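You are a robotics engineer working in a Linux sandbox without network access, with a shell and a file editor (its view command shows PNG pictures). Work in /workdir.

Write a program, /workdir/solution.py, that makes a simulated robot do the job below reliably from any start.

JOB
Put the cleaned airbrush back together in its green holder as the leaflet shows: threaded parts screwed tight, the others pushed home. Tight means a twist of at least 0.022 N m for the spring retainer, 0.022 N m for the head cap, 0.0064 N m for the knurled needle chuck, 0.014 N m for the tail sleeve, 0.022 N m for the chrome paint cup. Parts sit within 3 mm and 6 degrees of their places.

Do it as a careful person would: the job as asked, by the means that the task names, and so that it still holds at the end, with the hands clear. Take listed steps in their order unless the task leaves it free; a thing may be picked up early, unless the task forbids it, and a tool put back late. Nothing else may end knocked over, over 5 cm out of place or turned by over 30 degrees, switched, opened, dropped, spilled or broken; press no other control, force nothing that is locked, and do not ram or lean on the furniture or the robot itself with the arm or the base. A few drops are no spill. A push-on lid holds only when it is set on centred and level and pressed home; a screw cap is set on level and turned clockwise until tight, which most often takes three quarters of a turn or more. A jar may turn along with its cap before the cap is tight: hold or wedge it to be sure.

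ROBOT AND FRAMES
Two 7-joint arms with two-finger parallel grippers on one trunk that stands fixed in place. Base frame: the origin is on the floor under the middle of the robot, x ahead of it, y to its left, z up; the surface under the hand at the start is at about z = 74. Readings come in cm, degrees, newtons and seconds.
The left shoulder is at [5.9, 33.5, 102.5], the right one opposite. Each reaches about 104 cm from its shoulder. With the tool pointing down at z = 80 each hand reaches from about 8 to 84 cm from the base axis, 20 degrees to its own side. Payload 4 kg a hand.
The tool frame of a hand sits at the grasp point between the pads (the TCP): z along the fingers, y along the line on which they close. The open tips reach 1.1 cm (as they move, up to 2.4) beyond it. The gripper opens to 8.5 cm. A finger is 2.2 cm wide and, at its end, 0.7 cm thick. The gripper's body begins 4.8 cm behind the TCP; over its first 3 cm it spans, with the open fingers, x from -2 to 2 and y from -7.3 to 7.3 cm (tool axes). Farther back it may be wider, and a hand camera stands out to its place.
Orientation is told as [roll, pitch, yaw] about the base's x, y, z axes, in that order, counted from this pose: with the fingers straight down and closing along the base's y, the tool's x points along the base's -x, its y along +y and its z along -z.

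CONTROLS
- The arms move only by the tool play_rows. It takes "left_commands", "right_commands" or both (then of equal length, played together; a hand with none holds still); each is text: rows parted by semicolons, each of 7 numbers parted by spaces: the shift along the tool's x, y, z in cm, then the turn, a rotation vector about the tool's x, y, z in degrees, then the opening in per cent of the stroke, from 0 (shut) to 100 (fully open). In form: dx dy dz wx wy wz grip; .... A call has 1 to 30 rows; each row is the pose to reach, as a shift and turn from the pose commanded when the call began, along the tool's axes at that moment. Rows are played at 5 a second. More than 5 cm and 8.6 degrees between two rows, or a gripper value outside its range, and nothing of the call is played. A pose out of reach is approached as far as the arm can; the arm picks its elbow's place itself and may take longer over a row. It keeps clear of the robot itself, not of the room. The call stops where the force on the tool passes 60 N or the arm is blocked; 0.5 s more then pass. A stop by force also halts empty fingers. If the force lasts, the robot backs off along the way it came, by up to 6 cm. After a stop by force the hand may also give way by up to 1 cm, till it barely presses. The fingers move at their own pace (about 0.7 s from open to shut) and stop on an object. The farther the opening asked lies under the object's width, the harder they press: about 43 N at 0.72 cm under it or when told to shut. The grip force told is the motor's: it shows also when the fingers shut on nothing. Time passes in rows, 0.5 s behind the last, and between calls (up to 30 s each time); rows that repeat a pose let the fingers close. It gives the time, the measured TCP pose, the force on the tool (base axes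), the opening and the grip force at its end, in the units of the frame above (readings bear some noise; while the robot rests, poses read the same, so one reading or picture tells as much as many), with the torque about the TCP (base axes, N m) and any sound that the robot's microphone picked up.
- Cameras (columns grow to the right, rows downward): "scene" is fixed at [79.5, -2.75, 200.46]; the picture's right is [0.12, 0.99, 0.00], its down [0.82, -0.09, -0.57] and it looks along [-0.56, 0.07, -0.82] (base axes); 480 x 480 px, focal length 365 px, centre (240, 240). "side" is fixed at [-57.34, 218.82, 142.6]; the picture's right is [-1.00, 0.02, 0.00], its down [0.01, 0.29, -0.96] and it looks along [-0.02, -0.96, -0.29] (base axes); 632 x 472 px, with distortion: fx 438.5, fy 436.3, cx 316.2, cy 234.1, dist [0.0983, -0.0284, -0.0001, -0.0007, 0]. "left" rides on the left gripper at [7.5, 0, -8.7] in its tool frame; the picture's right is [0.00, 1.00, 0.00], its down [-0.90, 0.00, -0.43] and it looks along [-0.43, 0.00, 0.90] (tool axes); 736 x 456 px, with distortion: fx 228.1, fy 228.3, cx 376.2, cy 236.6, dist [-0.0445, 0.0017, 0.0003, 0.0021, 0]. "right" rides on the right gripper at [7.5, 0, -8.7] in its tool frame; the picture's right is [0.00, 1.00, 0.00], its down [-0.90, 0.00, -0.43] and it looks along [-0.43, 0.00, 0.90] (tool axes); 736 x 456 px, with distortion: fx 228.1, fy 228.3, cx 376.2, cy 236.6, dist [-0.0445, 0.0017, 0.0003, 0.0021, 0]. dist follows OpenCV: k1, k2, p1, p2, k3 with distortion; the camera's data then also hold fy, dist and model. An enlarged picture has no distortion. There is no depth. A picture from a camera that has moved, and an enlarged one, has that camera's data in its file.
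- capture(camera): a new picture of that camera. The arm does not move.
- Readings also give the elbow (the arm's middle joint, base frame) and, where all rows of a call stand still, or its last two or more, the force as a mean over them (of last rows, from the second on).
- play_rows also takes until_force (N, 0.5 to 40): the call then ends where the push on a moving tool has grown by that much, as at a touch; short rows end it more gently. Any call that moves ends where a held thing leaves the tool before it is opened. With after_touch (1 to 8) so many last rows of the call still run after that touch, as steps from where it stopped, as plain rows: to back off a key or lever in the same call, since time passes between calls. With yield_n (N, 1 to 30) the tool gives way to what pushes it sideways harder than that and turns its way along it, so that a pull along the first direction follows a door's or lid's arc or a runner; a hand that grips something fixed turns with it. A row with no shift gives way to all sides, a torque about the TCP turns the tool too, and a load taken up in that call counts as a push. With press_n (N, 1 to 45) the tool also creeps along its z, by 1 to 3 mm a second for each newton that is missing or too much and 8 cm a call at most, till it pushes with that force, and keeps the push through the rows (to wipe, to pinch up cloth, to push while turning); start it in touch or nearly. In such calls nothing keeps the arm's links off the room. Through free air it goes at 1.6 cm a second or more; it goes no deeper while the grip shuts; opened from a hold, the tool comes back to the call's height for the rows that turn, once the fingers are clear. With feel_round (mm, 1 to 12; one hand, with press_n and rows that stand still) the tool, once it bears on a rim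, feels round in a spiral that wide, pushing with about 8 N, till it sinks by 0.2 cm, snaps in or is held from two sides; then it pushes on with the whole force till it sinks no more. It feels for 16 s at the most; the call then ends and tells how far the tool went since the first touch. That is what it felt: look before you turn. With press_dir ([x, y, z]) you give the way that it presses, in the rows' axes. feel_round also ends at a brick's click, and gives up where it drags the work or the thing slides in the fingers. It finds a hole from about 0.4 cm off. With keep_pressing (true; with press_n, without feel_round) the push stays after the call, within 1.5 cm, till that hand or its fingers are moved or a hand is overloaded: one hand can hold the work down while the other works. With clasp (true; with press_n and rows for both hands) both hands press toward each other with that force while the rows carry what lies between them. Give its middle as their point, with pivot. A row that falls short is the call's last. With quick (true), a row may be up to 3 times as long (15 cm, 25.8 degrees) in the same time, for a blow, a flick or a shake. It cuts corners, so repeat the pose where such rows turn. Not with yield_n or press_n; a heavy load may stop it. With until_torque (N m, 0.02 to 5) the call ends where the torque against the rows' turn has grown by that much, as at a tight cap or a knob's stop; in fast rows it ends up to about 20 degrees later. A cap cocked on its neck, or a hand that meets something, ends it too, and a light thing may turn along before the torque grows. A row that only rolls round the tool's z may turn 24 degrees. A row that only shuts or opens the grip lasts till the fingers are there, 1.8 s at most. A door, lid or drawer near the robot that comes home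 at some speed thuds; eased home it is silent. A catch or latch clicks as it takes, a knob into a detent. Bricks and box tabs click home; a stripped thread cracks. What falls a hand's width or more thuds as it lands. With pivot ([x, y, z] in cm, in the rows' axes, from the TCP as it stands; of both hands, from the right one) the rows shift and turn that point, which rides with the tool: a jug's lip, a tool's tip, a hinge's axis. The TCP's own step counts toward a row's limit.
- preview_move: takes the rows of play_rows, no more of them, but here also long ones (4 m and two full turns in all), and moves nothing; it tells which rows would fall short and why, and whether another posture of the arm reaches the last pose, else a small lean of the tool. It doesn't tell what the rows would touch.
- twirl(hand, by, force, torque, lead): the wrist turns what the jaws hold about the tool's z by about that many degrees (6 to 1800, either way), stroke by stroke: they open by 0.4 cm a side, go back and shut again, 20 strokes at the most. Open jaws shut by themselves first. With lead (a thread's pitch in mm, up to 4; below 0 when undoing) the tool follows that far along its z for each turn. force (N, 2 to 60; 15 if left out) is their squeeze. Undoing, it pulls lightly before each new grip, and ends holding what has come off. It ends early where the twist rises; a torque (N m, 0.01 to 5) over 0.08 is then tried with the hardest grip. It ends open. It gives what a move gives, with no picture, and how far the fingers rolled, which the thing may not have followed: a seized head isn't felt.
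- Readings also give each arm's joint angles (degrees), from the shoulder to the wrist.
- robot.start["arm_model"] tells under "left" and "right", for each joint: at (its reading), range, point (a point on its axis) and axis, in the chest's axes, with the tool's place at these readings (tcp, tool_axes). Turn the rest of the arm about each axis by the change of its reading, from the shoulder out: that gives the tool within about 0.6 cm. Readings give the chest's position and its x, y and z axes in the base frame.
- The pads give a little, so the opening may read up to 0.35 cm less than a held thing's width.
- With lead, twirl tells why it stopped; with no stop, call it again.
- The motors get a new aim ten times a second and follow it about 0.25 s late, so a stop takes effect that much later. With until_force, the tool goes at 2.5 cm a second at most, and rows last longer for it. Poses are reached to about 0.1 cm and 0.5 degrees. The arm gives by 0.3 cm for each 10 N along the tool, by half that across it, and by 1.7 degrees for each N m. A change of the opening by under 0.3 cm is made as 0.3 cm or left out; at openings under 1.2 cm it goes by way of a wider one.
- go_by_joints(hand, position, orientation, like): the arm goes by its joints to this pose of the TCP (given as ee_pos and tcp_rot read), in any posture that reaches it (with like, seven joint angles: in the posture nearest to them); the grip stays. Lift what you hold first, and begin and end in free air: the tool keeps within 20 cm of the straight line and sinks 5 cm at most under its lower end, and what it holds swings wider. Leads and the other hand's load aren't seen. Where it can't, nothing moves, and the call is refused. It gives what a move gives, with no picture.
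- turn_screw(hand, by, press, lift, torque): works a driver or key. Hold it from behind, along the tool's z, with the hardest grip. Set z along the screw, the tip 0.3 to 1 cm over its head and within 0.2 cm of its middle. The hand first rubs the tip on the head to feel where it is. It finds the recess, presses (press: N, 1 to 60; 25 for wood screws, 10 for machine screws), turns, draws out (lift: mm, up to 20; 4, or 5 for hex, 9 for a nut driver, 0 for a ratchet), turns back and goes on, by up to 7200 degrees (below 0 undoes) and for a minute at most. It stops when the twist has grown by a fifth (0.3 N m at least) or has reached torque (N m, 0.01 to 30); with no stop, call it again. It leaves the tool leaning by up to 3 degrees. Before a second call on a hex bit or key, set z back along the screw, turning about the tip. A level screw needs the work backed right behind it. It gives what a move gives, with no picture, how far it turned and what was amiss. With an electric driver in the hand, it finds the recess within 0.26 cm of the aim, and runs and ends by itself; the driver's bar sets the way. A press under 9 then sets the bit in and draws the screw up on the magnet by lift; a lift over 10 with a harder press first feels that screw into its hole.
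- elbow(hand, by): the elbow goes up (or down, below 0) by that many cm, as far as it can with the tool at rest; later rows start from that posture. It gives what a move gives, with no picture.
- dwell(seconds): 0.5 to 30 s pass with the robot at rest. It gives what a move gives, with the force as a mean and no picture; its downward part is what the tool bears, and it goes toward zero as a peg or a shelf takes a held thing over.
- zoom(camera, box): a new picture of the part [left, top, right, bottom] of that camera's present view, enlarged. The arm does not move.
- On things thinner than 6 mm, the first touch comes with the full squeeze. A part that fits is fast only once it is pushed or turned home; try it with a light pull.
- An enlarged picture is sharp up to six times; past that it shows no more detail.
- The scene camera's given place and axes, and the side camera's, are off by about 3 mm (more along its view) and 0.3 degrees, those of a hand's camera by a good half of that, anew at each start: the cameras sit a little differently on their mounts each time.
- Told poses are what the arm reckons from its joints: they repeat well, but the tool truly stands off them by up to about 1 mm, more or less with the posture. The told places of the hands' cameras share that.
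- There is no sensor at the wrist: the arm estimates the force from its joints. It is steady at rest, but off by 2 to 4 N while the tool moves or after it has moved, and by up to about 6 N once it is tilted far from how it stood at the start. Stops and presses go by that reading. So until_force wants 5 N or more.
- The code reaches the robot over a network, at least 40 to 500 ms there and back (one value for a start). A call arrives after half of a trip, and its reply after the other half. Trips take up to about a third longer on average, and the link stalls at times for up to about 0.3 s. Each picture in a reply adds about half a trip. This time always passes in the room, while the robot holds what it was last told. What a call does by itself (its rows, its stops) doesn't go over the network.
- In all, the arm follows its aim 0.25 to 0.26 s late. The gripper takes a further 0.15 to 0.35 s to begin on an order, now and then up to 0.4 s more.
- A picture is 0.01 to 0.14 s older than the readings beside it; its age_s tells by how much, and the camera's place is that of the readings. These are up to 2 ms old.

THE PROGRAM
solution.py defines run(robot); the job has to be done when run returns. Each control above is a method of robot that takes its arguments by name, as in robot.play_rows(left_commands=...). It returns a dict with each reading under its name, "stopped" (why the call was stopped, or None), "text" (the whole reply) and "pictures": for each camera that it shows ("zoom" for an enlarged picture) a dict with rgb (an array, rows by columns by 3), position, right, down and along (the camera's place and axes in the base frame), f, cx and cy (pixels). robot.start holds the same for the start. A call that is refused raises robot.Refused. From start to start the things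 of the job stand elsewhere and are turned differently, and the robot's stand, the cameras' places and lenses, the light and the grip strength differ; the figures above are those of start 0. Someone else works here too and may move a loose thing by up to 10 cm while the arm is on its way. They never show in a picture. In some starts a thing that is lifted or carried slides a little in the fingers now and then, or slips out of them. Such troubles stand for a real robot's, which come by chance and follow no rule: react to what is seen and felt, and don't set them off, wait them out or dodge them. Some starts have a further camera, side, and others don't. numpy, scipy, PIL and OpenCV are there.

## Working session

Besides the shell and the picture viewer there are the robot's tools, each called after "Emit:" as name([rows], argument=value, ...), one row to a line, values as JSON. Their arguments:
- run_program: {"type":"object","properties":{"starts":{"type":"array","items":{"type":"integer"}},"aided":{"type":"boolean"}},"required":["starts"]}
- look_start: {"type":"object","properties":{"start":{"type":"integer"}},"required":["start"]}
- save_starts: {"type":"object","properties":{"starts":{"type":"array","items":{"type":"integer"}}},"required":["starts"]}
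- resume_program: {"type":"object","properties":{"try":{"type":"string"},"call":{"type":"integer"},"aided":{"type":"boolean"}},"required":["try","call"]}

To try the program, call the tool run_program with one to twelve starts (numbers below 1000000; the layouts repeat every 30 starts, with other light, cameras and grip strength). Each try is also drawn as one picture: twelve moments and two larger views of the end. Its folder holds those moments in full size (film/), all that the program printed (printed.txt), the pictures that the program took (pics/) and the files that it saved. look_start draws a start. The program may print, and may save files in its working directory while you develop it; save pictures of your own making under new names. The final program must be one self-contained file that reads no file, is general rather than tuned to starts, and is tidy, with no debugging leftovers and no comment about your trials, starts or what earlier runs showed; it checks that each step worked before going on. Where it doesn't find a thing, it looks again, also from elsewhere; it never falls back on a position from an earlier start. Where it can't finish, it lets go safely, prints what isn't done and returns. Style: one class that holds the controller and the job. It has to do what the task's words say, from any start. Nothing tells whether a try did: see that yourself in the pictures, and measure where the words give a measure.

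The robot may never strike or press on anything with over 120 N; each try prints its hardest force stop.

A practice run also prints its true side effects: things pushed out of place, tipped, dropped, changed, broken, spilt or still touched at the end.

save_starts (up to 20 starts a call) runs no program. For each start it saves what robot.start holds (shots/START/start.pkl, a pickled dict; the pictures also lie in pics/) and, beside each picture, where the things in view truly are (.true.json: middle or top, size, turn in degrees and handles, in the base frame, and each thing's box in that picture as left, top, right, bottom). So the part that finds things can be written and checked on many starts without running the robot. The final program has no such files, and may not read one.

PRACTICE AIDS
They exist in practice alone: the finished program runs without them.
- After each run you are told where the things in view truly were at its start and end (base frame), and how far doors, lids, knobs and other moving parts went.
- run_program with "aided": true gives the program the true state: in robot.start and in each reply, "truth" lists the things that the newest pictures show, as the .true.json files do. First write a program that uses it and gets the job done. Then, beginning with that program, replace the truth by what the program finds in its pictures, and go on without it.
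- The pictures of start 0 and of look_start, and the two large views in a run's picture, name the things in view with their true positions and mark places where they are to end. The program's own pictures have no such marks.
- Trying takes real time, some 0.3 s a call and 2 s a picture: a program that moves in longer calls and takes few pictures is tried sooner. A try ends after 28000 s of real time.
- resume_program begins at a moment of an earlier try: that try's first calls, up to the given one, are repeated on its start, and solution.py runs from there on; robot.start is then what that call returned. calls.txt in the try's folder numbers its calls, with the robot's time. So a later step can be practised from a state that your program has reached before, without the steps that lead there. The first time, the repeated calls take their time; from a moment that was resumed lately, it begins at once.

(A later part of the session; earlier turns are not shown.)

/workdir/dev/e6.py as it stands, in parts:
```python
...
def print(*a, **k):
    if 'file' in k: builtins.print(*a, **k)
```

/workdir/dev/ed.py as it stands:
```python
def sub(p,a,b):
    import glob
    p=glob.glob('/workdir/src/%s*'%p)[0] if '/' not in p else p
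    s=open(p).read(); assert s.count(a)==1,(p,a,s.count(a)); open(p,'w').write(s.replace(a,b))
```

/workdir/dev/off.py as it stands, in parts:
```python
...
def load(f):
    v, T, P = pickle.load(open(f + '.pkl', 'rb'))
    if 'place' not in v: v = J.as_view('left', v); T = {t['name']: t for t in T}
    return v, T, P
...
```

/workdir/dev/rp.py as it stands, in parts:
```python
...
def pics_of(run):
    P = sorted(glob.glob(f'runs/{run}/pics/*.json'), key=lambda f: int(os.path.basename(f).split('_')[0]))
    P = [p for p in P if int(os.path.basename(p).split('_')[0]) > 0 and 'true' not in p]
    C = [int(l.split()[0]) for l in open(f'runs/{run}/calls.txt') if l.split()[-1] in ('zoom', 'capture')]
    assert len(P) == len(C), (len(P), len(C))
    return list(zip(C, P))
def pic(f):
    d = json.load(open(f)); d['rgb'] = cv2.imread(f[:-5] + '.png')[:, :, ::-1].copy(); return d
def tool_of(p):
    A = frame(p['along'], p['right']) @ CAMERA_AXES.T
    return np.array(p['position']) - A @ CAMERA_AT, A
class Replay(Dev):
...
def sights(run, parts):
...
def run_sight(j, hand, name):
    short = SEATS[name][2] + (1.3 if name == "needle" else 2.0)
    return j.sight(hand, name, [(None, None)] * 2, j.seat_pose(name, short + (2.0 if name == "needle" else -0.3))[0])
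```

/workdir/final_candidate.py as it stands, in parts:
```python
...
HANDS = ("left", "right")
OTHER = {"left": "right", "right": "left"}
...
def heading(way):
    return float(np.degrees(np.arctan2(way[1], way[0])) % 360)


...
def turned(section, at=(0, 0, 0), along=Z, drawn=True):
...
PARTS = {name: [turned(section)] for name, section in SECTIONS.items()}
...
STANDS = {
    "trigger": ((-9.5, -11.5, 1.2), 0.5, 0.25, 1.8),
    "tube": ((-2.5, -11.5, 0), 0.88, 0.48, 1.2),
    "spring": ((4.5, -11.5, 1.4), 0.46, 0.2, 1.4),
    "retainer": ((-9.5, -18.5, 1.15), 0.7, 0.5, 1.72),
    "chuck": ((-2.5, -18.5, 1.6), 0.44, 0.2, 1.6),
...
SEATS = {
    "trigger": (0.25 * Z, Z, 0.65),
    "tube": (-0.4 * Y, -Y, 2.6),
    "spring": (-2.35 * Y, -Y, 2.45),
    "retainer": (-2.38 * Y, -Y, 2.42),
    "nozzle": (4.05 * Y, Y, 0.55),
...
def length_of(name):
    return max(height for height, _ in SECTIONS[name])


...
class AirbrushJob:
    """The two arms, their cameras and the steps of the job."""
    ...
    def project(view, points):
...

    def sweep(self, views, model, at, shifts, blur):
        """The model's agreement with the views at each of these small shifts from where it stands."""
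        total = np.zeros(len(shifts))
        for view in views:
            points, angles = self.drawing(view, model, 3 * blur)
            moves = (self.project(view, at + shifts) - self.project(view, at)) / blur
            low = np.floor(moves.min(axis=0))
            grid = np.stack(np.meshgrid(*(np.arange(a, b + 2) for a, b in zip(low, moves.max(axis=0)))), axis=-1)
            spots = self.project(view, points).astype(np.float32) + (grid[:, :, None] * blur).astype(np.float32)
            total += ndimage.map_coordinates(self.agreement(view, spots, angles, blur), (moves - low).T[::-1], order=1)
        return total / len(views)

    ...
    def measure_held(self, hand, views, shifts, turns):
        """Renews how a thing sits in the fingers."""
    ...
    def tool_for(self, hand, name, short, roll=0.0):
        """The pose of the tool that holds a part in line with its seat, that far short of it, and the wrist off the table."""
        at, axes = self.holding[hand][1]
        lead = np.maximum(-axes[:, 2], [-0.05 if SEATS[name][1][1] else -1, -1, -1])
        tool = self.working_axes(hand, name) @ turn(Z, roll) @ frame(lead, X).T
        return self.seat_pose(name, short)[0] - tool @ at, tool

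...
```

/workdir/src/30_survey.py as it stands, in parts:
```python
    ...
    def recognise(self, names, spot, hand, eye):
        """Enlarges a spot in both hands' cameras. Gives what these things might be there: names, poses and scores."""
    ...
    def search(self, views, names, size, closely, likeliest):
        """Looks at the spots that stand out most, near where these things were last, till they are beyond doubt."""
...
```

```bash
cd /workdir; cp -r src /tmp/src_064; python3 - <<'E'
exec(open('dev/ed.py').read())
sub('20_', '''    def sweep(self, views, model, at, shifts, blur):''', '''    def sweep(self, views, model, at, shifts, blur):''')
sub('20_', '''            moves = (self.project(view, at + shifts) - self.project(view, at)) / blur
''', '''            middle = points.mean(axis=0) if len(points) else at
            moves = (self.project(view, middle + shifts) - self.project(view, middle)) / blur
''')
E
cat > dev/t_s2.py <<'E'
exec(open('/workdir/dev/rp.py').read())
if sys.argv[2] != '-':
    a, b, c = map(float, sys.argv[2].split(','))
    PARTS['retainer'][:] = [turned([(0, 0.28), (0, a), (0.64, a), (0.64, b), (1.25, b), (1.25, c), (1.66, c), (1.66, 0.28), (0, 0.28)])]
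for st in sys.argv[3:]:
    for j, hand, name, n in sights('064_start' + st, sys.argv[1].split(',')):
        try:
            own, watched = run_sight(j, hand, name)
            j.measure_held(hand, own[:1] + watched, [0.7 * X, 0.15 * Y, 0.8 * Z], [min(14, 60 / length_of(name)) * Y])
            tool = j.tool_for(hand, name, SEATS[name][2])[0]
        except Trouble as t: print(t); tool = 0
        print(st, name, *['%s %.2f %s' % (w[:5], r[2], (r[0] - at).round(2)) for w, V, m, at, ax, r in j.fits[:2]], 'held', j.holding[hand][1][0], 'tool', tool)
E
(python3 dev/t_s2.py needle - 20 22 23 24 26 28 29 33 42 > /tmp/a.txt &  python3 dev/t_s2.py needle 0.45,0.655,0.435 20 22 23 24 26 28 29 33 42 > /tmp/b.txt; wait); cat /tmp/a.txt; echo; cat /tmp/b.txt; grep -h -A3 "enter right needle" runs/064_start{20,22,23,24,26,28,29,33,42}/log.txt >/dev/null
```

```text
20 needle sight 0.41 [ 0.02 -0.    0.31] agree 0.48 [ 0.02 -0.16 -0.03] held [ 0.02 -0.06  9.26] tool [ 32.04 -11.42  82.24]
22 needle sight 0.40 [-0.01  0.19  0.12] agree 0.52 [ 0.05 -0.28 -0.06] held [-0.03 -0.03  9.38] tool [ 43.66 -16.75  82.13]
23 needle sight 0.37 [-0.08  0.1   0.06] agree 0.47 [ 0.03 -0.11 -0.02] held [-0.13 -0.07  9.21] tool [33.11 -5.78 82.17]
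24 needle sight 0.39 [-0.07  0.33  0.25] agree 0.49 [ 0.05 -0.38 -0.08] held [-0.16 -0.02  9.35] tool [39.06  3.74 82.26]
26 needle sight 0.40 [-0.04  0.32  0.1 ] agree 0.49 [ 0.09 -0.33 -0.06] held [ 0.05 -0.08  9.43] tool [27.34 -2.68 82.09]
26 needle sight 0.39 [-0.09  0.21  0.12] agree 0.49 [ 0.08 -0.25 -0.05] held [ 0.09 -0.08  9.25] tool [27.33 -2.6  82.08]
28 needle sight 0.39 [-0.03  0.11  0.12] agree 0.45 [ 0.01 -0.12 -0.02] held [ 0.03 -0.04  9.25] tool [32.41 -5.65 82.18]
29 needle sight 0.39 [0.09 0.08 0.12] agree 0.48 [-0.08 -0.1  -0.02] held [-0.02  0.04  9.4 ] tool [32.5  -4.92 82.17]
33 needle sight 0.40 [0.05 0.24 0.06] agree 0.48 [-0.03 -0.25 -0.06] held [-0.09 -0.05  9.38] tool [29.53  3.53 82.15]
42 needle sight 0.38 [-0.08  0.28  0.25] agree 0.50 [ 0.09 -0.34 -0.07] held [-0.07 -0.    9.39] tool [ 39.62 -11.52  82.32]
42 needle sight 0.39 [-0.1   0.37  0.22] agree 0.47 [ 0.13 -0.42 -0.09] held [ 0.09 -0.    9.06] tool [ 39.43 -10.4   82.15]

20 needle sight 0.46 [0.02 0.   0.32] agree 0.56 [ 0.01 -0.17 -0.04] held [ 0.01 -0.06  9.28] tool [ 32.04 -11.43  82.26]
22 needle sight 0.44 [-0.02  0.16  0.11] agree 0.59 [ 0.05 -0.26 -0.05] held [-0.03 -0.03  9.32] tool [ 43.66 -16.71  82.12]
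23 needle sight 0.45 [-0.07  0.09  0.08] agree 0.55 [ 0.02 -0.12 -0.03] held [-0.14 -0.06  9.23] tool [33.11 -5.82 82.18]
24 needle sight 0.46 [-0.07  0.34  0.25] agree 0.57 [ 0.04 -0.41 -0.09] held [-0.16 -0.01  9.32] tool [39.06  3.78 82.26]
26 needle sight 0.44 [-0.06  0.27  0.11] agree 0.56 [ 0.1  -0.29 -0.06] held [ 0.05 -0.08  9.34] tool [27.34 -2.65 82.09]
26 needle sight 0.46 [-0.1   0.15  0.14] agree 0.57 [ 0.1  -0.2  -0.04] held [ 0.09 -0.09  9.29] tool [27.31 -2.71 82.08]
28 needle sight 0.45 [-0.03  0.11  0.14] agree 0.52 [ 0.   -0.15 -0.03] held [ 0.03 -0.04  9.26] tool [32.41 -5.66 82.19]
29 needle sight 0.43 [0.08 0.07 0.13] agree 0.54 [-0.08 -0.11 -0.03] held [-0.02  0.04  9.42] tool [32.5  -4.94 82.18]
33 needle sight 0.46 [0.03 0.2  0.07] agree 0.56 [-0.02 -0.23 -0.05] held [-0.09 -0.05  9.35] tool [29.52  3.52 82.15]
42 needle sight 0.44 [-0.08  0.3   0.25] agree 0.57 [ 0.09 -0.37 -0.08] held [-0.07  0.    9.42] tool [ 39.62 -11.53  82.32]
42 needle sight 0.46 [-0.11  0.33  0.23] agree 0.54 [ 0.14 -0.39 -0.08] held [ 0.1  -0.01  9.01] tool [ 39.43 -10.39  82.15]
```

```bash
cd /workdir; f=runs/064_start24/log.txt; grep -n "barrel" $f | head -30 | cut -c1-150; sed -n '/def seat_barrel/,/^    def [a-z_]*(self)/p' src/50_holder.py | head -70
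```

```text
29:  #18 look_at_seat barrel
38:    #28 -> barrel s0.49 [42.99  6.96 75.55] t90.0 h274.0 
69:  #78 == state seat_barrel real 300 cpu 36 sim 206 [32.8, 25.51, 134.1] [22.38, -20.48, 139.2]
70:  #78 seat_barrel
83:    #107 grasp left barrel
84:      #116 locate barrel
87:      #125 locate barrel
90:      #131 squeeze left barrel 7.6 False
97:  #136 == state seat_barrel real 447 cpu 42 sim 296 [32.99, 14.18, 128.7] [20.39, -14.8, 137.61]
98:  #136 seat_barrel
101:    #136 grasp left barrel
102:      #144 locate barrel
104:        #144 TROUBLE the barrel is not where it was ['locate', 'give_up_place']
109:  #146 look_at_seat barrel
113:    #152 -> barrel s0.56 [41.35  8.73 75.55] t90.0 h94.9 
126:  #164 == state seat_barrel real 509 cpu 67 sim 317 [21.28, 18.61, 139.01] [20.79, -13.31, 136.61]
127:  #164 seat_barrel
140:    #190 grasp left barrel
141:      #199 locate barrel
144:      #203 locate barrel
147:      #204 squeeze left barrel 7.6 False
160:    #219 fit47 seat_barrel s0.44 by [0.01 0.05 0.01] [0.9 0.4 0. ] 1.8s
213:    #299 -> short 0.01 [40.21 17.4  83.41] t0.0 h237.7  barrel [40.21 17.4  82.14] 
230:  #322 == state steady_barrel real 869 cpu 92 sim 624 [27.81, 28.41, 138.2] [19.99, -8.7, 133.79]
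231:  #322 steady_barrel left
238:    #337 squeeze left barrel 1.3
262:    #371 -> short -0.08 [39.79 15.14 82.27] t90.0 h266.1  barrel [39.96 17.65 82.27] 
279:  #392 == state steady_barrel real 1203 cpu 103 sim 744 [17.98, 9.41, 135.19] [26.1, -8.8, 130.39]
280:  #392 steady_barrel left
303:    #418 -> short -0.02 [39.84 14.76 82.26] t90.0 h266.1  barrel [40.05 17.79 82.26] 
    def seat_barrel(self):
        """Turns the barrel's stem down and lowers it into the holder's socket."""
        hand = self.hand_with("barrel") or self.take_barrel()

        def tool(above):
            return joined(self.barrel_seat(above), undone(self.holding[hand][1]))

        def views():
            at = self.barrel_seat()[0]
            return [self.look(hand, at + Z, 2.5), self.look(OTHER[hand], at, 5)]

        self.step_aside(OTHER[hand], 24)
        self.reach(hand, *tool(7))
        self.move(hand, *tool(4), step=0.8, rest=2)
        seen, carried = views(), placed(BARREL, *self.held_pose(hand), False)
        self.locate("holder", self.among(seen, self.barrel_seat()[0], carried))
        holder = placed(HOLDER, *self.loose["holder"])
        seen = [self.agreeing(view, holder, carried) for view in seen]
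        self.measure_held(hand, self.among(seen, self.barrel_seat()[0], holder), [0.9 * X, 0.9 * Z], [20 * Y])
        self.settle(hand, *tool(2.2), step=0.5)
        self.shift(hand, -0.2 * Z, step=0.1, rest=1)
        self.shift(hand, -2.3 * Z, step=0.1, until_force=6)
        if self.held_pose(hand)[0][2] > self.barrel_seat(0.6)[0][2]:
            raise Trouble("the barrel doesn't go into the holder")
        self.let_go(hand, 4)
        at, axes = self.barrel_seat()
        seen = [self.agreeing(view, holder, placed(BARREL, at, axes, False)) for view in views()]
        found, found_axes, score = self.fit(self.among(seen, at, holder), BARREL, at, axes, 0.5 * axes.T, 6 * axes.T[:2])
        if score < 0.7 * CLEAR["barrel"] or found[2] > at[2] + 0.35:
            raise Trouble("the barrel doesn't sit in the holder")
        self.barrel = found, found_axes

    def steady_barrel(self, hand):
        """Holds the barrel from above, with the camera looking at the end where the other hand works."""
        if self.steadying == hand:
            return

        def grips():
            at, axes = self.loose["holder"]
            return [(at + axes @ [0, 0.5, BARREL_HEIGHT + 1.85], frame(-Z, -SIDE[hand] * axes[:, 1]), 1.3)]

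        self.squeeze(hand, "barrel", self.close_in(hand, "holder", grips()[0], grips))
        self.steadying = hand
        axes = self.pose(hand)[1]
        self.barrel = self.barrel_seat()[0], frame(Z, np.cross(-SIDE[hand] * axes[:, 0], Z))

    def release_barrel(self, hand):
        if self.steadying == hand:
            self.steadying = None
            self.let_go(hand, 5)

    def watch(self, hand, name):
        """Brings a hand's camera to where it sees an upright seat from the side."""
        self.release_barrel(hand)
        at, axes = self.loose["holder"]
        way = SIDE[hand] * axes[:, 1]
        place, tool = at + axes @ SEATS[name][0] * [1, 1, 0] + 10.5 * way + 10.3 * Z, frame(-way, Z)
        self.reach(hand, self.in_reach(hand, place + 4 * way, tool), tool)
        self.locate("holder", [self.look(hand, at + 5 * Z, 4)])
        self.barrel = self.barrel_seat()
        self.move(hand, self.in_reach(hand, place, tool), step=2.0, rest=1)
```

```bash
cd /workdir; (python3 dev/t_s2.py retainer,chuck,tail - 20 22 23 24 28 33 > /tmp/a.txt &  python3 dev/t_s2.py retainer,chuck,tail 0.45,0.655,0.435 20 22 23 24 28 33 > /tmp/b.txt; wait); paste -d'\n' /tmp/a.txt /tmp/b.txt | cut -c1-150; grep -h -A1 "squeeze right retainer" runs/064_*/log.txt | grep -o "w [0-9.]* [0-9]*" | tr '\n' ' '; sed -n '/def recognise/,/def overview/p' src/30_survey.py | head -120
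```

```text
20 retainer sight 0.64 [-0.02 -0.01  0.01] agree 0.52 [ 0.03 -0.19 -0.04] held [ 0.03 -0.07  3.33] tool [32.69 -5.46 82.17]
20 retainer sight 0.64 [-0.02 -0.01  0.01] agree 0.52 [ 0.03 -0.19 -0.04] held [-0.   -0.04  3.32] tool [32.67 -5.46 82.2 ]
20 chuck sight 0.46 [-0.   -0.03  0.01] agree 0.51 [ 0.03 -0.14 -0.03] held [-0.   -0.07  2.91] tool [32.54 -6.63 82.21]
20 chuck sight 0.49 [-0.02 -0.07  0.02] agree 0.56 [ 0.04 -0.11 -0.02] held [ 0.01 -0.08  2.89] tool [32.53 -6.64 82.21]
20 tail sight 0.38 [ 0.02  0.07 -0.04] agree 0.47 [ 0.02 -0.18 -0.04] held [ 0.02 -0.05  3.33] tool [32.49 -6.98 82.16]
20 tail sight 0.45 [ 0.01 -0.05 -0.01] agree 0.53 [ 0.03 -0.1  -0.02] held [ 0.05 -0.05  3.25] tool [32.49 -7.01 82.15]
22 retainer sight 0.63 [-0.01 -0.04  0.04] agree 0.50 [ 0.05 -0.25 -0.05] held [ 0.02 -0.03  3.23] tool [ 44.08 -10.59  82.12]
22 retainer sight 0.63 [-0.01 -0.04  0.04] agree 0.50 [ 0.05 -0.25 -0.05] held [-0.01 -0.01  3.23] tool [ 44.06 -10.59  82.15]
22 chuck sight 0.45 [ 0.01 -0.08  0.01] agree 0.58 [ 0.05 -0.23 -0.05] held [-0.07 -0.06  2.79] tool [ 44.04 -11.69  82.17]
22 chuck sight 0.48 [ 0.   -0.13  0.01] agree 0.64 [ 0.06 -0.19 -0.04] held [-0.05 -0.06  2.76] tool [ 44.03 -11.71  82.16]
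22 tail sight 0.41 [ 0.01 -0.11  0.03] agree 0.47 [ 0.05 -0.13 -0.03] held [ 0.13 -0.01  3.05] tool [ 43.98 -12.05  81.99]
22 tail sight 0.50 [ 0.   -0.13  0.03] agree 0.54 [ 0.05 -0.12 -0.02] held [ 0.14 -0.01  3.03] tool [ 43.98 -12.06  81.98]
23 retainer sight 0.66 [-0.01 -0.07  0.06] agree 0.48 [ 0.05 -0.1  -0.02] held [-0.06 -0.07  3.16] tool [33.64  0.4  82.2 ]
23 retainer sight 0.66 [-0.01 -0.07  0.06] agree 0.48 [ 0.05 -0.1  -0.02] held [-0.07 -0.06  3.16] tool [33.63  0.4  82.2 ]
23 chuck sight 0.45 [-0.03 -0.11  0.02] agree 0.50 [ 0.06 -0.02 -0.01] held [-0.15 -0.07  2.67] tool [33.5  -0.84 82.3 ]
23 chuck sight 0.48 [-0.04 -0.13  0.02] agree 0.57 [ 0.06 -0.02 -0.  ] held [-0.15 -0.08  2.66] tool [33.49 -0.86 82.3 ]
23 tail sight 0.41 [ 0.02  0.06 -0.01] agree 0.46 [ 0.02 -0.04 -0.01] held [-0.11 -0.04  3.17] tool [33.46 -1.25 82.25]
23 tail sight 0.44 [ 0.02  0.01 -0.02] agree 0.53 [ 0.02 -0.01 -0.  ] held [-0.1  -0.03  3.14] tool [33.46 -1.27 82.23]
24 retainer sight 0.64 [-0.03  0.06  0.06] agree 0.52 [ 0.05 -0.34 -0.08] held [-0.08 -0.02  3.39] tool [39.49  9.68 82.41]
24 retainer sight 0.64 [-0.03  0.06  0.06] agree 0.52 [ 0.05 -0.34 -0.08] held [-0.09 -0.01  3.39] tool [39.48  9.68 82.41]
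24 chuck sight 0.44 [ 0.02 -0.01 -0.03] agree 0.54 [ 0.04 -0.35 -0.09] held [ 0.01 -0.05  2.9 ] tool [39.45  8.67 82.19]
24 chuck sight 0.48 [ 0.02  0.01 -0.03] agree 0.61 [ 0.03 -0.38 -0.1 ] held [ 0.   -0.04  2.92] tool [39.45  8.67 82.2 ]
24 tail sight 0.34 [-0.01 -0.09  0.05] agree 0.45 [ 0.03 -0.27 -0.07] held [0.02 0.01 3.31] tool [39.37  8.24 82.36]
24 tail sight 0.43 [-0.03 -0.11  0.04] agree 0.52 [ 0.05 -0.26 -0.07] held [ 0.02 -0.    3.3 ] tool [39.36  8.22 82.35]
28 retainer sight 0.66 [-0.04  0.   -0.  ] agree 0.53 [-0.01 -0.17 -0.03] held [ 0.05 -0.03  3.26] tool [32.62  0.45 82.15]
28 retainer sight 0.66 [-0.04  0.   -0.  ] agree 0.53 [-0.01 -0.17 -0.03] held [ 0.04 -0.03  3.26] tool [32.62  0.45 82.15]
28 chuck sight 0.45 [ 0.03  0.   -0.04] agree 0.49 [-0.02 -0.13 -0.03] held [-0.02 -0.05  2.81] tool [32.66 -0.72 82.19]
28 chuck sight 0.48 [ 0.02 -0.04 -0.03] agree 0.55 [-0.02 -0.09 -0.02] held [-0.   -0.05  2.78] tool [32.65 -0.73 82.18]
28 tail sight 0.39 [ 0.01 -0.06  0.01] agree 0.48 [-0.04 -0.07 -0.01] held [ 0.02 -0.01  3.24] tool [32.61 -1.16 82.15]
28 tail sight 0.46 [-0.   -0.11  0.02] agree 0.55 [-0.03 -0.03 -0.01] held [ 0.03 -0.02  3.2 ] tool [32.6  -1.18 82.14]
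33 retainer sight 0.62 [ 0.03  0.1  -0.03] agree 0.49 [-0.02 -0.28 -0.07] held [-0.   -0.06  3.26] tool [29.84  9.74 82.12]
33 retainer sight 0.62 [ 0.03  0.1  -0.03] agree 0.49 [-0.02 -0.28 -0.07] held [-0.01 -0.05  3.25] tool [29.83  9.76 82.13]
33 chuck sight 0.44 [-0.   -0.06 -0.  ] agree 0.52 [-0.03 -0.19 -0.05] held [-0.04 -0.07  2.79] tool [29.87  8.55 82.17]
33 chuck sight 0.48 [-0.01 -0.1   0.  ] agree 0.57 [-0.02 -0.16 -0.04] held [-0.03 -0.07  2.76] tool [29.87  8.54 82.16]
33 tail sight 0.44 [-0.02 -0.33  0.  ] agree 0.38 [0.   0.12 0.03] held [ 0.13 -0.02  2.96] tool [29.8   8.05 82.  ]
33 tail sight 0.36 [-0.03 -0.15 -0.02] agree 0.45 [ 0.01 -0.05 -0.01] held [ 0.07 -0.03  3.11] tool [29.78  8.07 82.04]
w 1.27 37 w 1.22 43 w 1.21 41 w 1.22 47 w 1.2 44 w 1.2 47 w 1.22 43 w 1.28 47 w 1.2 44 w 1.29 39 w 1.19 49 w 1.21 39     def recognise(self, names, spot, hand, eye):
        """Enlarges a spot in both hands' cameras. Gives what these things might be there: names, poses and scores."""
        big = names[0] in ("holder", "barrel")
        views = [self.look(h, spot + Z, 4 if big else 6) for h in (hand, OTHER[hand])]
        near, far = map(self.unexplained, self.among(views, spot, self.scenery()))
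        options = []
        for name in names:
            reach = 4.0 if name == "holder" else 1.6 + np.ptp(skin(MODELS[name]), axis=0).max() / 3
            turns = [8 * Z] if big else [10 * X, 10 * Y, 10 * Z]
            for guesses in self.resting_poses(name, spot, eye):
                at, axes, score = self.fit([near], self.model(name), *guesses[0], [reach * X, reach * Y], turns, guesses)
                if score > 0.8 * CLEAR[name] and self.may_rest(name, at, axes):
                    check = self.fit([far], self.model(name), at, axes, [0.5 * X, Y])[2]
                    shares = np.array([self.shown_share(view, placed(self.model(name), at, axes)) for view in (near, far)]) * [2, 1]
                    options.append((name, (at, axes), shares @ [score, check] / max(shares.sum(), 2.2)))
        return options

    def look_closely(self, point, times):
        """Two enlarged pictures of a point, from as near as a hand has room and from where little hides it."""
        obstacles, disc = skin(self.scenery(), 0.4), [ring(0.7, 0, 0.3, point)]
        pieces, options = [piece for piece in self.scenery() if np.linalg.norm(piece["at"] - point) < 11], []
        for yaw, ahead in itertools.product(range(0, 360, 30), (0, 4)):
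            tools = [turn(Z, yaw + roll) @ TOOL_DOWN for roll in (0, -45, 45)]
            places = (point + ahead * X + height * Z for height in (7, 10, 13, 16, 19))
            place = next((place for place in places if min(self.room(obstacles, place, tool, STROKE) for tool in tools) > 1.2), None)
            if place is not None:
                eyes = [place + tool @ CAMERA_AT for tool in tools[1:]]
                shown = sum(len(visible_edges(disc + pieces, eye, 0.1)[0]) / len(visible_edges(disc, eye, 0.1)[0]) for eye in eyes)
                cost = (place[2] - point[2] + 2 * ahead) / 3 - 8 * shown
                options += [(cost + self.best_posture(hand, place, tools[0], 45)[0] + self.crossing(hand, place), hand, place, tools[0])
                            for hand in HANDS if not self.held(hand)]
        cost, hand, place, axes = min(options, key=lambda option: option[0], default=(np.inf, None, None, None))
        if cost == np.inf:
            return []
        self.make_way(hand, place)
        self.rise(hand)
        self.set_opening(hand, STROKE)
        self.reach(hand, place, axes, 45)
        return self.among(self.look_round(hand, point, 45, times), point, self.scenery())

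    def identify(self, name, views, spot, eye):
        """The poses in which close views might show a part at a spot, with their scores."""
        reach, options = 1.2 + length_of(name) / 2, []
        bare = [dict(view, hiding=[]) for view in views]
        for guesses in self.resting_poses(name, spot, eye):
            at, axes, score = self.fit(bare, PARTS[name], *guesses[0], [reach * X, reach * Y], [10 * X, 10 * Y, 10 * Z], guesses)
            if self.may_rest(name, at, axes):
                shown = np.mean([self.shown_share(view, placed(PARTS[name], at, axes)) for view in views])
                options.append((name, (at, axes), score / max(shown, 0.65)))
        return options

    def trace_needle(self, hand, at, axes):
        """Enlarges both ends of the needle, to see how far it reaches and which of them is its point."""
        span, shifts = length_of("needle") * axes[:, 2], np.array([2.0 * axes[:, 2], 0.2 * np.cross(Z, axes[:, 2])])
        views = self.without_borders(self.among([self.look(hand, end, 4.5) for end in (at, at + span)], at, self.scenery()))
        at, axes, score = self.fit(views, PARTS["needle"], at, axes, shifts)
        views = [dict(view, near=(end, 1.4)) for view, end in zip(views, (at, at + span))]
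        fits = [self.fit(views, PARTS["needle"], *pose, 0.3 * shifts) for pose in ((at, axes), (at + span, axes @ turn(X, 180)))]
        return [("needle", max(fits, key=lambda found: found[2])[:2], score)]

    def inspect(self, names, spot, eye):
        """Looks at a spot from close by. Gives what these parts might be there: names, poses and scores."""
        views = self.look_closely(spot + 0.4 * Z, min(6, 18 / (0.6 + max(map(length_of, names)))))
        views = [self.in_focus(view) for view in views]
        options = [option for name in names if views for option in self.identify(name, views, spot, eye)]
        if options and names == ["needle"]:
            return self.trace_needle(views[0]["hand"], *max(options, key=lambda option: option[2])[1])
        return options

    def back_on_stand(self, name):
        """The part as it would stand on its stand, with how well both hands' cameras show it there."""
        at = self.on_board(*STANDS[name][0])
        views = self.among([self.look(hand, at + Z * length_of(name) / 2) for hand in HANDS], at, self.scenery())
        return name, (at, UPRIGHT), np.mean([self.fit([view], PARTS[name], at, UPRIGHT, [0.4 * X, 0.4 * Y])[2] for view in views])

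    def look_on_holder(self):
        """Notes if the barrel has come to rest on the holder: in its seat, or askew."""
        at, axes = self.barrel_seat()
        views = self.look_closely(at, 2.5)
        if views:
            guesses = [(at + 0.7 * Z, axes @ turn(X, pitch) @ turn(Y, roll)) for pitch in range(-36, 37, 6) for roll in (-20, 0, 20)]
            found, found_axes, score = self.fit(views, BARREL, at, axes, [[0.6], [2.0], [1.2]] * axes.T, 6 * axes.T, guesses)
            if score > CLEAR["barrel"] and found[2] < at[2] + 0.35 and angle_between(found_axes[:, 2], Z) < 8:
                self.barrel = found, found_axes
            elif score > CLEAR["barrel"]:
                self.loose["barrel"] = found, found_axes

    def look_at_seat(self, name, anyhow):
        """Notes if a thing that was lost right by its seat, or anyhow, has come to rest in it."""
        if "holder" not in self.loose or name == "holder" or (name in PARTS and not self.barrel):
            return
        depth = SEATS[name][2] if name in PARTS else 6.0
        at, axes = joined(self.barrel_seat(), self.seat(name, depth / 2)) if name in PARTS else self.barrel_seat()
        if not anyhow and np.linalg.norm((self.last_seen.get(name, 0 * at) - at)[:2]) > 1.2 + depth / 2:
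            return
        if name == "barrel":
            return self.look_on_holder()
        views = self.look_closely(at + axes[:, 2] * (9 if name == "needle" else length_of(name) / 2), 3.5)
        if views:
            found, found_axes, score = self.fit(views, PARTS[name], at, axes, [[0.4], [0.4], [0.3 + depth / 2]] * axes.T)
            if score > CLEAR[name] and self.shown_share(views[0], placed(PARTS[name], found, found_axes)) > 0.2:
                self.barrel, self.short[name] = self.barrel_seat(), max(0, depth / 2 + (found - at) @ axes[:, 2])

    def note(self, likeliest, options):
        """Notes the likeliest pose of a thing. A place where it was looked for in vain counts for less."""
        for name, pose, score in sorted(options, key=lambda option: -option[2])[:1]:
            middle = skin(placed(MODELS[name], *pose)).mean(axis=0)
            score *= 0.85 ** sum(other == name and np.linalg.norm(middle - place) < 3 for other, place in self.refuted)
            if score > likeliest[name][0]:
                likeliest[name] = score, pose
            if score > CLEAR[name] + 0.12:
                self.loose[name] = pose

    def search(self, views, names, size, closely, likeliest):
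        """Looks at the spots that stand out most, near where these things were last, till they are beyond doubt."""
        def promise(spot):
            away = min(np.linalg.norm((spot[1] - self.last_seen.get(name, spot[1]))[:2]) for name in wanted)
            return spot[0] / (1 + away ** 2 / 200)

        tried = []
```

```bash
cd /workdir; sed -n 28,45p runs/064_start24/log.txt | cut -c1-160; grep -h -B8 "\-> barrel s" runs/064_*/log.txt | grep "\-> barrel" | cut -c1-90; grep -n "def " src/30_survey.py src/40_handling.py src/50_holder.py | cut -d: -f3- | tr '\n' ';' | tr -s ' '
```

```text
  #18 look_at_seat lid
  #18 look_at_seat barrel
  #18 look_at_seat holder
  #18 == state overview real 64 cpu 4 sim 79 [15.21, 15.41, 139.59] [13.29, -10.8, 137.49]
  #18 overview 17
  #22 recognise right
    #24 -> none at [42.99  7.9  74.9 ] 
  #24 recognise left
    #26 -> holder s0.71 [52.86  8.51 78.54] t0.0 h90.1 
  #26 recognise right
    #28 -> barrel s0.49 [42.99  6.96 75.55] t90.0 h274.0 
  #28 recognise left
    #30 -> cup s0.55 [41.64 24.91 76.02] t65.7 h141.5 
  #30 recognise left
    #32 -> lid s0.86 [63.46  5.47 75.8 ] t0.5 h333.2 
  #32 == state put_elsewhere real 185 cpu 26 sim 85 [21.2, 18.53, 138.99] [20.6, -13.5, 136.79]
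  #32 put_elsewhere cup
    #33 grasp left cup
    #26 -> barrel s0.56 [35.94 -6.6  75.55] t90.0 h88.5 
    #26 -> barrel s0.56 [42.39  3.57 75.55] t90.0 h89.1 
    #29 -> barrel s0.53 [ 47.47 -11.8   75.55] t90.0 h90.8 
    #26 -> barrel s0.56 [37.02 -0.74 75.55] t90.0 h89.8 
    #28 -> barrel s0.49 [42.99  6.96 75.55] t90.0 h274.0 
    #152 -> barrel s0.56 [41.35  8.73 75.55] t90.0 h94.9 
    #28 -> barrel s0.55 [33.21  3.55 75.55] t90.0 h90.5 
    #28 -> barrel s0.56 [31.22  2.95 75.55] t90.0 h91.5 
    #26 -> barrel s0.55 [41.04 -5.7  75.55] t90.0 h88.9 
    #28 -> barrel s0.58 [36.04 -0.5  75.55] t90.0 h91.5 
    #28 -> barrel s0.57 [36.45  0.07 75.55] t90.0 h88.5 
    #28 -> barrel s0.56 [33.14  8.58 75.55] t90.0 h90.3 
    #28 -> barrel s0.54 [43.31 -6.43 75.55] t90.0 h90.6 
 def on_board(self, u, v, height=0.0):; def board_place(self, point):; def ground(self, points):; def flattened(self, view, points):; def find_mat(self, views):; def find_board(self):; def calibrate_cameras(self):; def step_aside(self, hand, aside=40):; def crossing(self, hand, place):; def make_way(self, hand, *places):; def overview(self, aside):; def give_up_place(self, name, trouble):; def on_stand(self, name):; def seat(self, name, short=0.0):; def airbrush(self, without=None):; def model(self, name):; def scenery(self, without=None):; def among(self, views, point, pieces):; def without_borders(self, views):; def covered_by(self, view, pieces, margin):; def unexplained(self, view):; def in_focus(self, view):; def odd_spots(self, view, size):; def resting_poses(self, name, spot, eye):; def resting(axes, ground):; def may_rest(self, name, at, axes):; def shown_share(self, view, model):; def recognise(self, names, spot, hand, eye):; def look_closely(self, point, times):; def identify(self, name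, views, spot, eye):; def trace_needle(self, hand, at, axes):; def inspect(self, names, spot, eye):; def back_on_stand(self, name):; def look_on_holder(self):; def look_at_seat(self, name, anyhow):; def note(self, likeliest, options):; def search(self, views, names, size, closely, likeliest):; def promise(spot):; def missing(self, names=MODELS):; def find(self):; def obstacles(self, hand, without):; def room(self, obstacles, place, axes, opening):; def opening_for(width):; def grip_distance(grip, other):; def best_grip(self, hands, name, grips, then=lambda hand, place, axes: 0):; def stands_up(self, name):; def grips_from_behind(self, name, height):; def grips_across(self, name, reach):; def grips_anywhere(self, name):; def look_round(self, hand, point, swing=38, times=6):; def locate(self, name, views, near=None, closely=False):; def close_in(self, hand, name, grip, grips):; def renewed():; def touch_down(self, hand, push):; def squeeze(self, hand, name, width, anyhow=False):; def grasp(self, hand, name, grip, grips):; def lift(self, hand, height, step=0.3):; def let_go(self, hand, back):; def swing_to(self, hand, place, degrees=0.0):; def moved_to(self, name, pose, spot, degrees=0.0):; def free_spots(self, name, spots):; def carry(self, name, grips, spots, degrees=lambda axes: 0.0):; def then(hand, place, axes):; def put_down(self, hand, spot, degrees=0.0):; def put_elsewhere(self, name, spots):; def grips():; def any_grips():; def usable():; def passing_height(name, held, width):; def passing(self, giver, name, held, width, spare=0.0):; def hand_over(self, giver):; def grips():; def pick_up(self, name, hands):; def grips():; def grips():; def then(hand, place, axes):; def take(self, name, hands):; def clear_the_way(self):; def move_holder(self, spot, front):; def degrees(axes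):; def grips():; def grips_on_barrel(self, leans):; def loading_place(self, away_from):; def turn_barrel(self):; def grips():; def barrel_seat(self, above=0.0):; def take_barrel_off(self):; def grips():; def take_barrel(self):; def grips():; def then(hand, place, axes):; def seat_barrel(self):; def tool(above):; def views():; def steady_barrel(self, hand):; def grips():; def release_barrel(self, hand):; def watch(self, hand, name):;
```

```bash
cd /workdir; sed -n '/def resting_poses/,/def may_rest/p' src/30_survey.py; cat > dev/t_r.py <<'E'
exec(open('/workdir/dev/rp.py').read())
for st in sys.argv[1:]:
    run = '064_start' + st; L = open(f'runs/{run}/log.txt').read().split('\n'); PP = pics_of(run)
    i = next(i for i, l in enumerate(L) if '-> barrel s' in l); n = int(re.search(r'#(\d+)', L[i]).group(1)); hand = L[i - 1].split()[-1]
    nxt = next(int(re.search(r'#(\d+)', l).group(1)) for l in L[i:] if '== state' in l)
    j = Replay(types.SimpleNamespace(start=pickle.load(open('shots/0/start.pkl', 'rb'))))
    j.__dict__.update(pickle.load(open(f'runs/{run}/state_{nxt}.pkl', 'rb'))); b = j.loose['barrel']; j.loose = {k: v for k, v in j.loose.items() if k == 'holder' or k in STANDS}
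    j.Q = [pic(f) for c, f in PP if c > n - 2][:2]; j.fits = []; j.P = {hand: tool_of(j.Q[0]), OTHER[hand]: tool_of(j.Q[1])}; j.W = dict.fromkeys(HANDS, 2.2)
    R = AirbrushJob.recognise(j, ['barrel'], b[0] * [1, 1, 0] + 74.9 * Z, hand, np.array(j.Q[0]['position']))
    print(st, [(round(r[2], 2), j.mid('barrel', r[1])) for r in R], [(round(f[-1][2], 2), round(heading(f[-1][1][:, 1]))) for f in j.fits])
E
python3 dev/t_r.py 24 20 21 33
```

```text
    def resting_poses(self, name, spot, eye):
        """The ways in which a thing may lie so that it shows at this spot, in groups that look alike."""
        if name == "holder":
            groups = [[turn(Z, yaw + half) for yaw in range(0, 180, 6)] for half in (0, 180)]
        elif name == "barrel":
            groups = [[turn(Z, yaw) @ turn(Y, side) for yaw in range(0, 360, 8)] for side in (90, -90)]
        else:
            step = min(16, 72 / length_of(name))
            yaws = {tilt: np.arange(0, 360, step / (np.sin(np.radians(tilt)) + 0.01)) for tilt in RESTING_TILTS[name]}
            groups = [[turn(Z, yaw) @ turn(Y, tilt) for yaw in third]
                      for tilt in yaws for third in np.array_split(yaws[tilt], 3) if len(third)]
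        outside = skin(MODELS[name])

        def resting(axes, ground):
            points = outside @ axes.T
            middle = (points.min(axis=0) + points.max(axis=0)) / 2 if name != "holder" else 1.6 * Z
            height = ground + middle[2] - points[:, 2].min()
            return spot + (eye - spot) * (height - spot[2]) / (eye - spot)[2] - middle, axes

        grounds = np.unique(self.ground(spot + lattice(0.8 * np.eye(2, 3), (1, 1))))
        return [[resting(axes, ground) for axes in group] for group in groups for ground in grounds]

    def may_rest(self, name, at, axes):
24 [(np.float64(0.48), '[43.3   8.48 75.55] t90.0 h87.8'), (np.float64(0.49), '[42.99  6.96 75.55] t90.0 h273.9')] [(np.float64(0.48), 88), (np.float64(0.47), 88), (np.float64(0.51), 274), (np.float64(0.44), 274)]
20 [(np.float64(0.56), '[35.94 -6.59 75.55] t90.0 h88.5'), (np.float64(0.36), '[36.05 -8.27 75.55] t90.0 h263.9')] [(np.float64(0.56), 88), (np.float64(0.56), 88), (np.float64(0.38), 264), (np.float64(0.32), 264)]
21 [(np.float64(0.56), '[42.39  3.58 75.55] t90.0 h89.1'), (np.float64(0.46), '[42.24  2.05 75.55] t90.0 h273.0')] [(np.float64(0.55), 89), (np.float64(0.57), 89), (np.float64(0.48), 273), (np.float64(0.42), 273)]
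33 [(np.float64(0.47), '[33.    8.6  75.55] t90.0 h90.6'), (np.float64(0.39), '[32.82  7.4  75.55] t90.0 h274.7')] [(np.float64(0.52), 91), (np.float64(0.11), 91), (np.float64(0.42), 275), (np.float64(0.12), 275)]
```

```bash
cd /workdir; sed -n '/def locate/,/def touch_down/p;/def put_elsewhere/,/def clear_the_way/p' src/40_handling.py src/50_holder.py; f=runs/064_start22/log.txt; n=$(grep -n "TROUBLE the spring has left" $f | head -1 | cut -d: -f1); m=$(grep -n "enter right spring" $f | tail -1 | cut -d: -f1); sed -n "$n,${m}p" $f | grep -E "TROUBLE|-> spring|squeeze|put_down|hand_over|-> [lr] " | grep -v "== state" | cut -c1-150
```

```text
    def locate(self, name, views, near=None, closely=False):
        """Renews a thing's pose from close views (the needle's near a point). It counts as lost if they don't show it.

        A last look, from so closely that other things may hide it, only trims the pose.
        """
        at, axes = self.loose[name]
        views = self.among(views, at, self.scenery(name))
        if name in ("holder", "barrel"):
            shifts, turns = [X, Y, 0.35 * Z], [4 * Z]
        elif self.on_stand(name):
            shifts, turns = [0.8 * X, 0.8 * Y, 0.35 * Z], []
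        else:
            shifts, turns = [0.8 * X, 0.8 * Y, 0.6 * Z], across(axes[:, 2], 14)
            views = self.without_borders(views)
        tool = views[0]["tools"][views[0]["hand"]][1]
        if closely:
            shifts, turns = 0.3 * tool.T[:2], []
        if name == "needle":
            views = [dict(view, near=(near, 3.0)) for view in views]
            shifts, turns = (shifts[1:] if closely else across(axes[:, 2], 0.8)), np.array(turns) / 5
        at, axes, score = self.fit(views, self.model(name), at, axes, shifts, turns)
        if score < CLEAR[name] * (0.7 if closely else 1):
            if closely:
                return
            self.give_up_place(name, f"the {name} is not where it was")
        points = skin(placed(MODELS[name], at, axes), 0.1)
        gap = (points[:, 2] - self.ground(points)).min()
        if name in PARTS and name != "needle" and len(turns) and abs(gap) < 0.45:
            at, axes, _ = self.fit(views, PARTS[name], at - gap * Z, axes, [0.35 * X, 0.35 * Y], turns / 4)
        if name in PARTS and angle_between(axes[:, 2], Z) < 5:
            at, axes = at + (axes[:, 2] - Z) * length_of(name) / 2, UPRIGHT
        self.loose[name] = at, axes

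    def close_in(self, hand, name, grip, grips):
        """Looks at a thing from two sides, puts the open fingers round it and looks again. Gives the grip's width."""
        place, axes, width = grip
        tips = place + axes[:, 2] * tip_reach(width)
        outside = skin(placed(self.model(name), *self.loose[name]))
        obstacles, above = self.obstacles(hand, name), ((tips - outside) @ axes[:, 2]).max() + 2.0
        for more in range(6):
            hover = place - axes[:, 2] * (above + more)
            if min(self.room(obstacles, hover, axes @ turn(Z, roll), self.opening_for(width)) for roll in (-38, 38)) > 0.2:
                break
        self.reach(hand, hover - axes[:, 2] * 5 * (axes[2, 2] > -0.5), axes)
        self.move(hand, hover, opening=self.opening_for(width), step=1.5)
        middle = tips if name == "needle" else (outside.min(axis=0) + outside.max(axis=0)) / 2
        times = 6 if name in PARTS else 3
        thin = width < 0.5 and axes[2, 2] < -0.8 and outside[:, 2].min() < self.ground(tips) + 0.3 and not self.stands_up(name)
        self.locate(name, self.look_round(hand, middle, times=times), tips)

        def renewed():
            place, axes, width = min(grips(), key=lambda option: self.grip_distance(option, grip), default=grip)
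            return place + 0.3 * Z * thin, axes, width

        place, axes, width = renewed()
        self.move(hand, place + axes[:, 2] * ((hover - place) @ axes[:, 2]), axes, rest=1)
        if self.move(hand, place, step=0.5, until_force=12):
            del self.loose[name]
            raise Trouble(f"the fingers meet something at the {name}")
        self.settle(hand, place, within=0.1)
        self.locate(name, [self.look(hand, middle, times)], tips, closely=True)
        place, axes, width = renewed()
        self.settle(hand, place, axes)
        if thin:
            self.touch_down(hand, 5.0 if name == "needle" else 2.0)
        return width

    def touch_down(self, hand, push):
    def put_elsewhere(self, name, spots):
        def grips():
            if self.stands_up(name):
                return self.grips_from_behind(name, GRIPS[name][0])
            return self.grips_across(name, 3.6 if name == "cup" else GRIPS[name][1])

        def any_grips():
            return self.grips_anywhere(name)

        def usable():
            return next((kind for kind in (grips, any_grips) if self.best_grip(HANDS, name, kind())[0]), None)

        at, (holder, axes) = self.loose[name][0], self.loose["holder"]
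        if not usable() and 0 < np.max(np.abs((at - holder) @ axes)[:2] - FOOT_SIZE[:2] / 2) < 5 and "cup" not in self.short:
            self.move_holder(self.loading_place(holder), axes[:, 1])
        self.carry(name, usable() or grips, self.free_spots(name, spots))

    @staticmethod
    def passing_height(name, held, width):
        """How near to a part's leading end other fingers come while these hold it by its front."""
        pad = lattice(np.array([1.1 * X, 2 * Z]), (11, 20)) + (tip_reach(width) - 2) * Z
        local = (pad - held[0]) @ held[1]
        covered = local[np.hypot(local[:, 0], local[:, 1]) < 1.15, 2].max()
        return max(FIRST_NEEDLE_GRIP if name == "needle" else GRIPS[name][0], covered + 0.1)

    def passing(self, giver, name, held, width, spare=0.0):
        """The best way to hold a part out for the other hand: its cost and the giver's pose."""
        taker, options = OTHER[giver], []
        back, height = SIDE[taker] * Y, self.passing_height(name, held, width)
        if height > length_of(name) - 0.33 - spare:
            return np.inf, None
        obstacles, level = skin(self.scenery(name), 0.4), frame(-back, Z)
        for u, above in ((-2, 15), (5, 15), (-2, 20)):
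            at = self.on_board(u, 0, above)
            take = at + back * (height + 2.4)
            if min(self.room(obstacles, take + back * step, level, 3) for step in (0, 8)) < 2.2:
                continue
            for roll in range(0, 360, 30):
                give = joined((at, turn(back, roll) @ frame(back, Z)), undone(held))
                if give[1][2, 2] > 0.1 or (cost := self.best_posture(giver, *give)[0]) == np.inf:
                    continue
                body = skin(placed(HAND_BODY, *give), 0.4)
                rooms = [self.room(body, take + back * step, level @ turn(Z, swing), 3) for step, swing in ((0, 0), (2.5, -40), (2.5, 40))]
                if min(*rooms, self.room(obstacles, *give, 3)) > 0.7 + 2.5 * spare:
                    options.append((cost + self.best_posture(taker, take, level, 40)[0] + above / 4 + 10 * height, give))
        return min(options, key=lambda option: option[0], default=(np.inf, None))

    def hand_over(self, giver):
        """Holds a part out by its front, and the other hand takes it from behind."""
        taker, name = OTHER[giver], self.held(giver)
        cost, give = self.passing(giver, *self.holding[giver])
        if cost == np.inf:
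            self.back_off(giver, keep=False)
            raise Trouble(f"the hands can't pass the {name}")
        self.step_aside(taker)
        self.reach(giver, *give)
        self.loose[name] = self.held_pose(giver)
        height = self.passing_height(*self.holding[giver])

        def grips():
            if angle_between(self.loose[name][1][:, 2], SIDE[taker] * Y) > 12:
                self.holding[giver] = name, within(self.pose(giver), self.loose[name]), self.width(giver)
                raise Trouble(f"the {name} has turned in the fingers")
            place, axes, width = self.grips_from_behind(name, height)[0]
            return [(place, frame(axes[:, 2], Z), width)]

        self.grasp(taker, name, grips()[0], grips)
        self.let_go(giver, 4)
        self.shift(taker, 4 * SIDE[taker] * Y, step=1.0)
        self.step_aside(giver)

    def pick_up(self, name, hands):
        """Lifts a part: from behind with one of these hands if it stands, else by its front with the other one."""
        if self.stands_up(name):
            pickers = hands

            def grips():
                return self.grips_from_behind(name, FIRST_NEEDLE_GRIP if name == "needle" else GRIPS[name][0])
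        else:
            pickers = [OTHER[hand] for hand in hands]

            def grips():
                return self.grips_across(name, GRIPS[name][1])

        def then(hand, place, axes):
            held, grip_width = within((place, axes), self.loose[name]), grips()[0][2]
            return 0 if held[1][2, 2] < -0.9 else self.passing(hand, name, held, grip_width, 0.12)[0]

        hand, grip = self.best_grip(pickers, name, grips(), then)
        if not hand:
            self.put_elsewhere(name, SPARE_PLACES)
            del self.loose[name]
            raise Trouble(f"the {name} had to be moved first")
        other = OTHER[hand]
        if self.steadying != other or not self.on_stand(name) or np.linalg.norm((self.aim[other][0] - grip[0])[:2]) < 22:
            self.make_way(hand, grip[0])
        proper = self.grasp(hand, name, grip, grips)
        self.lift(hand, 5.5 if name == "needle" else 2.0, 0.25)
        if not proper:
            self.back_off(hand, keep=False)
            raise Trouble(f"the {name} sat badly in the fingers")
        return hand

    def take(self, name, hands):
        """Gets a part into one of these hands, held from behind. Gives that hand."""
        hand = self.hand_with(name) or self.pick_up(name, hands)
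        if self.holding[hand][1][1][2, 2] < -0.8:
            return hand
        self.hand_over(hand)
        return OTHER[hand]

    # ------------------------------------------------------ the holder and barrel

    def clear_the_way(self):
    #314 TROUBLE the spring has left the fingers ['travel', 'travel', 'hop', 'check_hold']
    #334 -> spring s0.64 [ 47.61 -16.31  75.31] t88.9 h117.6 
    #334 -> spring s0.64 [ 47.6  -16.31  75.31] t91.6 h297.7 
        #349 squeeze left spring 0.82 True
          #350 -> l [48.16, -17.37, 77.33] F [1.8 0.6 1.1] w 0.81 41 [0.0, -0.1, -61.7] [ 64.  66.  39.  54. 142. -70.  30.]
    #351 hand_over left
      #353 TROUBLE the spring has left the fingers ['reach', 'travel', 'hop', 'check_hold']
    #368 -> spring s0.59 [ 61.33 -14.7   75.31] t94.2 h293.6 
    #368 -> spring s0.59 [ 61.33 -14.7   75.31] t84.8 h113.9 
          #384 squeeze right spring 0.82 True
            #385 -> r [61.12, -14.1, 77.54] F [0.  0.5 1.4] w 0.81 40 [0.0, 15.2, -66.4] [ 24.  57.  25.  73. 140. -64. -53.]
        #385 put_down right 0.0
      #393 TROUBLE the spring had to be moved first ['pick_up']
    #408 -> spring s0.56 [ 58.31 -11.87  75.31] t83.5 h115.0 
    #408 -> spring s0.56 [ 58.31 -11.87  75.31] t95.5 h295.0 
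          #422 squeeze right spring 0.82 True
            #423 -> r [58.87, -12.91, 77.34] F [-0.   1.5  0.3] w 0.81 40 [0.0, -0.1, -64.2] [ 43.  57.  43.  81. 138. -59. -55.]
        #423 put_down right 0.0
      #431 TROUBLE the spring had to be moved first ['pick_up']
    #446 -> spring s0.59 [ 58.32 -11.77  75.31] t83.1 h116.1 
    #446 -> spring s0.58 [ 58.31 -11.77  75.31] t97.0 h295.9 
          #460 squeeze right spring 1.5894936504392447 True
            #461 -> r [58.34, -11.76, 77.36] F [0.7 0.6 0.4] w 1.43 41 [0.0, 0.0, 33.4] [ 43.  56.  40.  81. 141. -57.  39.]
        #461 put_down right 0.0
      #469 TROUBLE the spring had to be moved first ['pick_up']
    #484 -> spring s0.61 [ 58.3  -11.71  75.31] t83.9 h126.9 
    #484 -> spring s0.61 [ 58.3  -11.71  75.31] t82.5 h127.4 
          #503 squeeze right spring 0.82 True
            #504 -> r [58.99, -12.63, 77.33] F [0.2 0.9 1.2] w 0.81 41 [0.0, -0.4, -54.5] [ 43.  57.  43.  80. 138. -59. -46.]
        #504 put_down right 0.0
      #512 TROUBLE the spring had to be moved first ['pick_up']
    #527 -> spring s0.53 [ 57.9  -12.03  75.31] t81.8 h128.9 
    #527 -> spring s0.52 [ 57.89 -12.04  75.31] t97.5 h307.5 
    #536 -> spring s0.30 [48.21 -7.34 75.31] t84.5 h84.1 
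    #536 -> spring s0.18 [48.2  -7.69 75.31] t77.0 h271.9 
    #545 -> spring s0.07 [43.33 -7.98 76.77] t94.0 h175.2 
    #545 -> spring s0.06 [43.21 -7.97 76.77] t84.9 h357.9 
          #559 squeeze right spring 0.8193556586243176 True
            #560 -> r [57.92, -12.08, 77.34] F [0.7 1.8 1.2] w 0.81 41 [0.1, 0.1, 128.4] [ 45.  57.  44.  82. 137. -59. 137.]
        #560 put_down right 0.0
      #568 TROUBLE the spring had to be moved first ['pick_up']
    #583 -> spring s0.53 [ 58.31 -11.63  75.31] t97.9 h309.0 
    #583 -> spring s0.52 [ 58.33 -11.65  75.31] t91.7 h127.7 
    #592 -> spring s0.12 [49.16 -6.29 75.31] t84.8 h80.9 
    #592 -> spring s0.12 [48.49 -7.49 76.77] t80.7 h222.9 
    #601 -> spring s0.25 [42.01 -9.51 75.31] t90.4 h269.9 
    #601 -> spring s0.24 [42.03 -8.74 75.31] t84.8 h90.7 
        #616 squeeze left spring 0.82 True
          #617 -> l [57.49, -10.7, 77.33] F [ 1.4 -0.6  1.2] w 0.81 42 [0.0, -0.1, -51.5] [ 53.  68.  38.  47. 143. -74.  27.]
    #618 hand_over left
        #635 squeeze right spring 0.82 False
          #636 -> r [61.32, -14.8, 90.11] F [ 2.1 -3.7  3. ] w 0.84 41 [-0.4, 84.0, -87.7] [-24.  71. -22.  74. 122. -81. -42.]
    #654 squeeze left barrel 1.3
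      #655 -> l [44.63, -2.24, 83.83] F [ 1.3 -1.1  1.8] w 1.27 41 [0.0, -0.1, 86.1] [ 70.  48.  48.  88. 141. -62. -98.]
```

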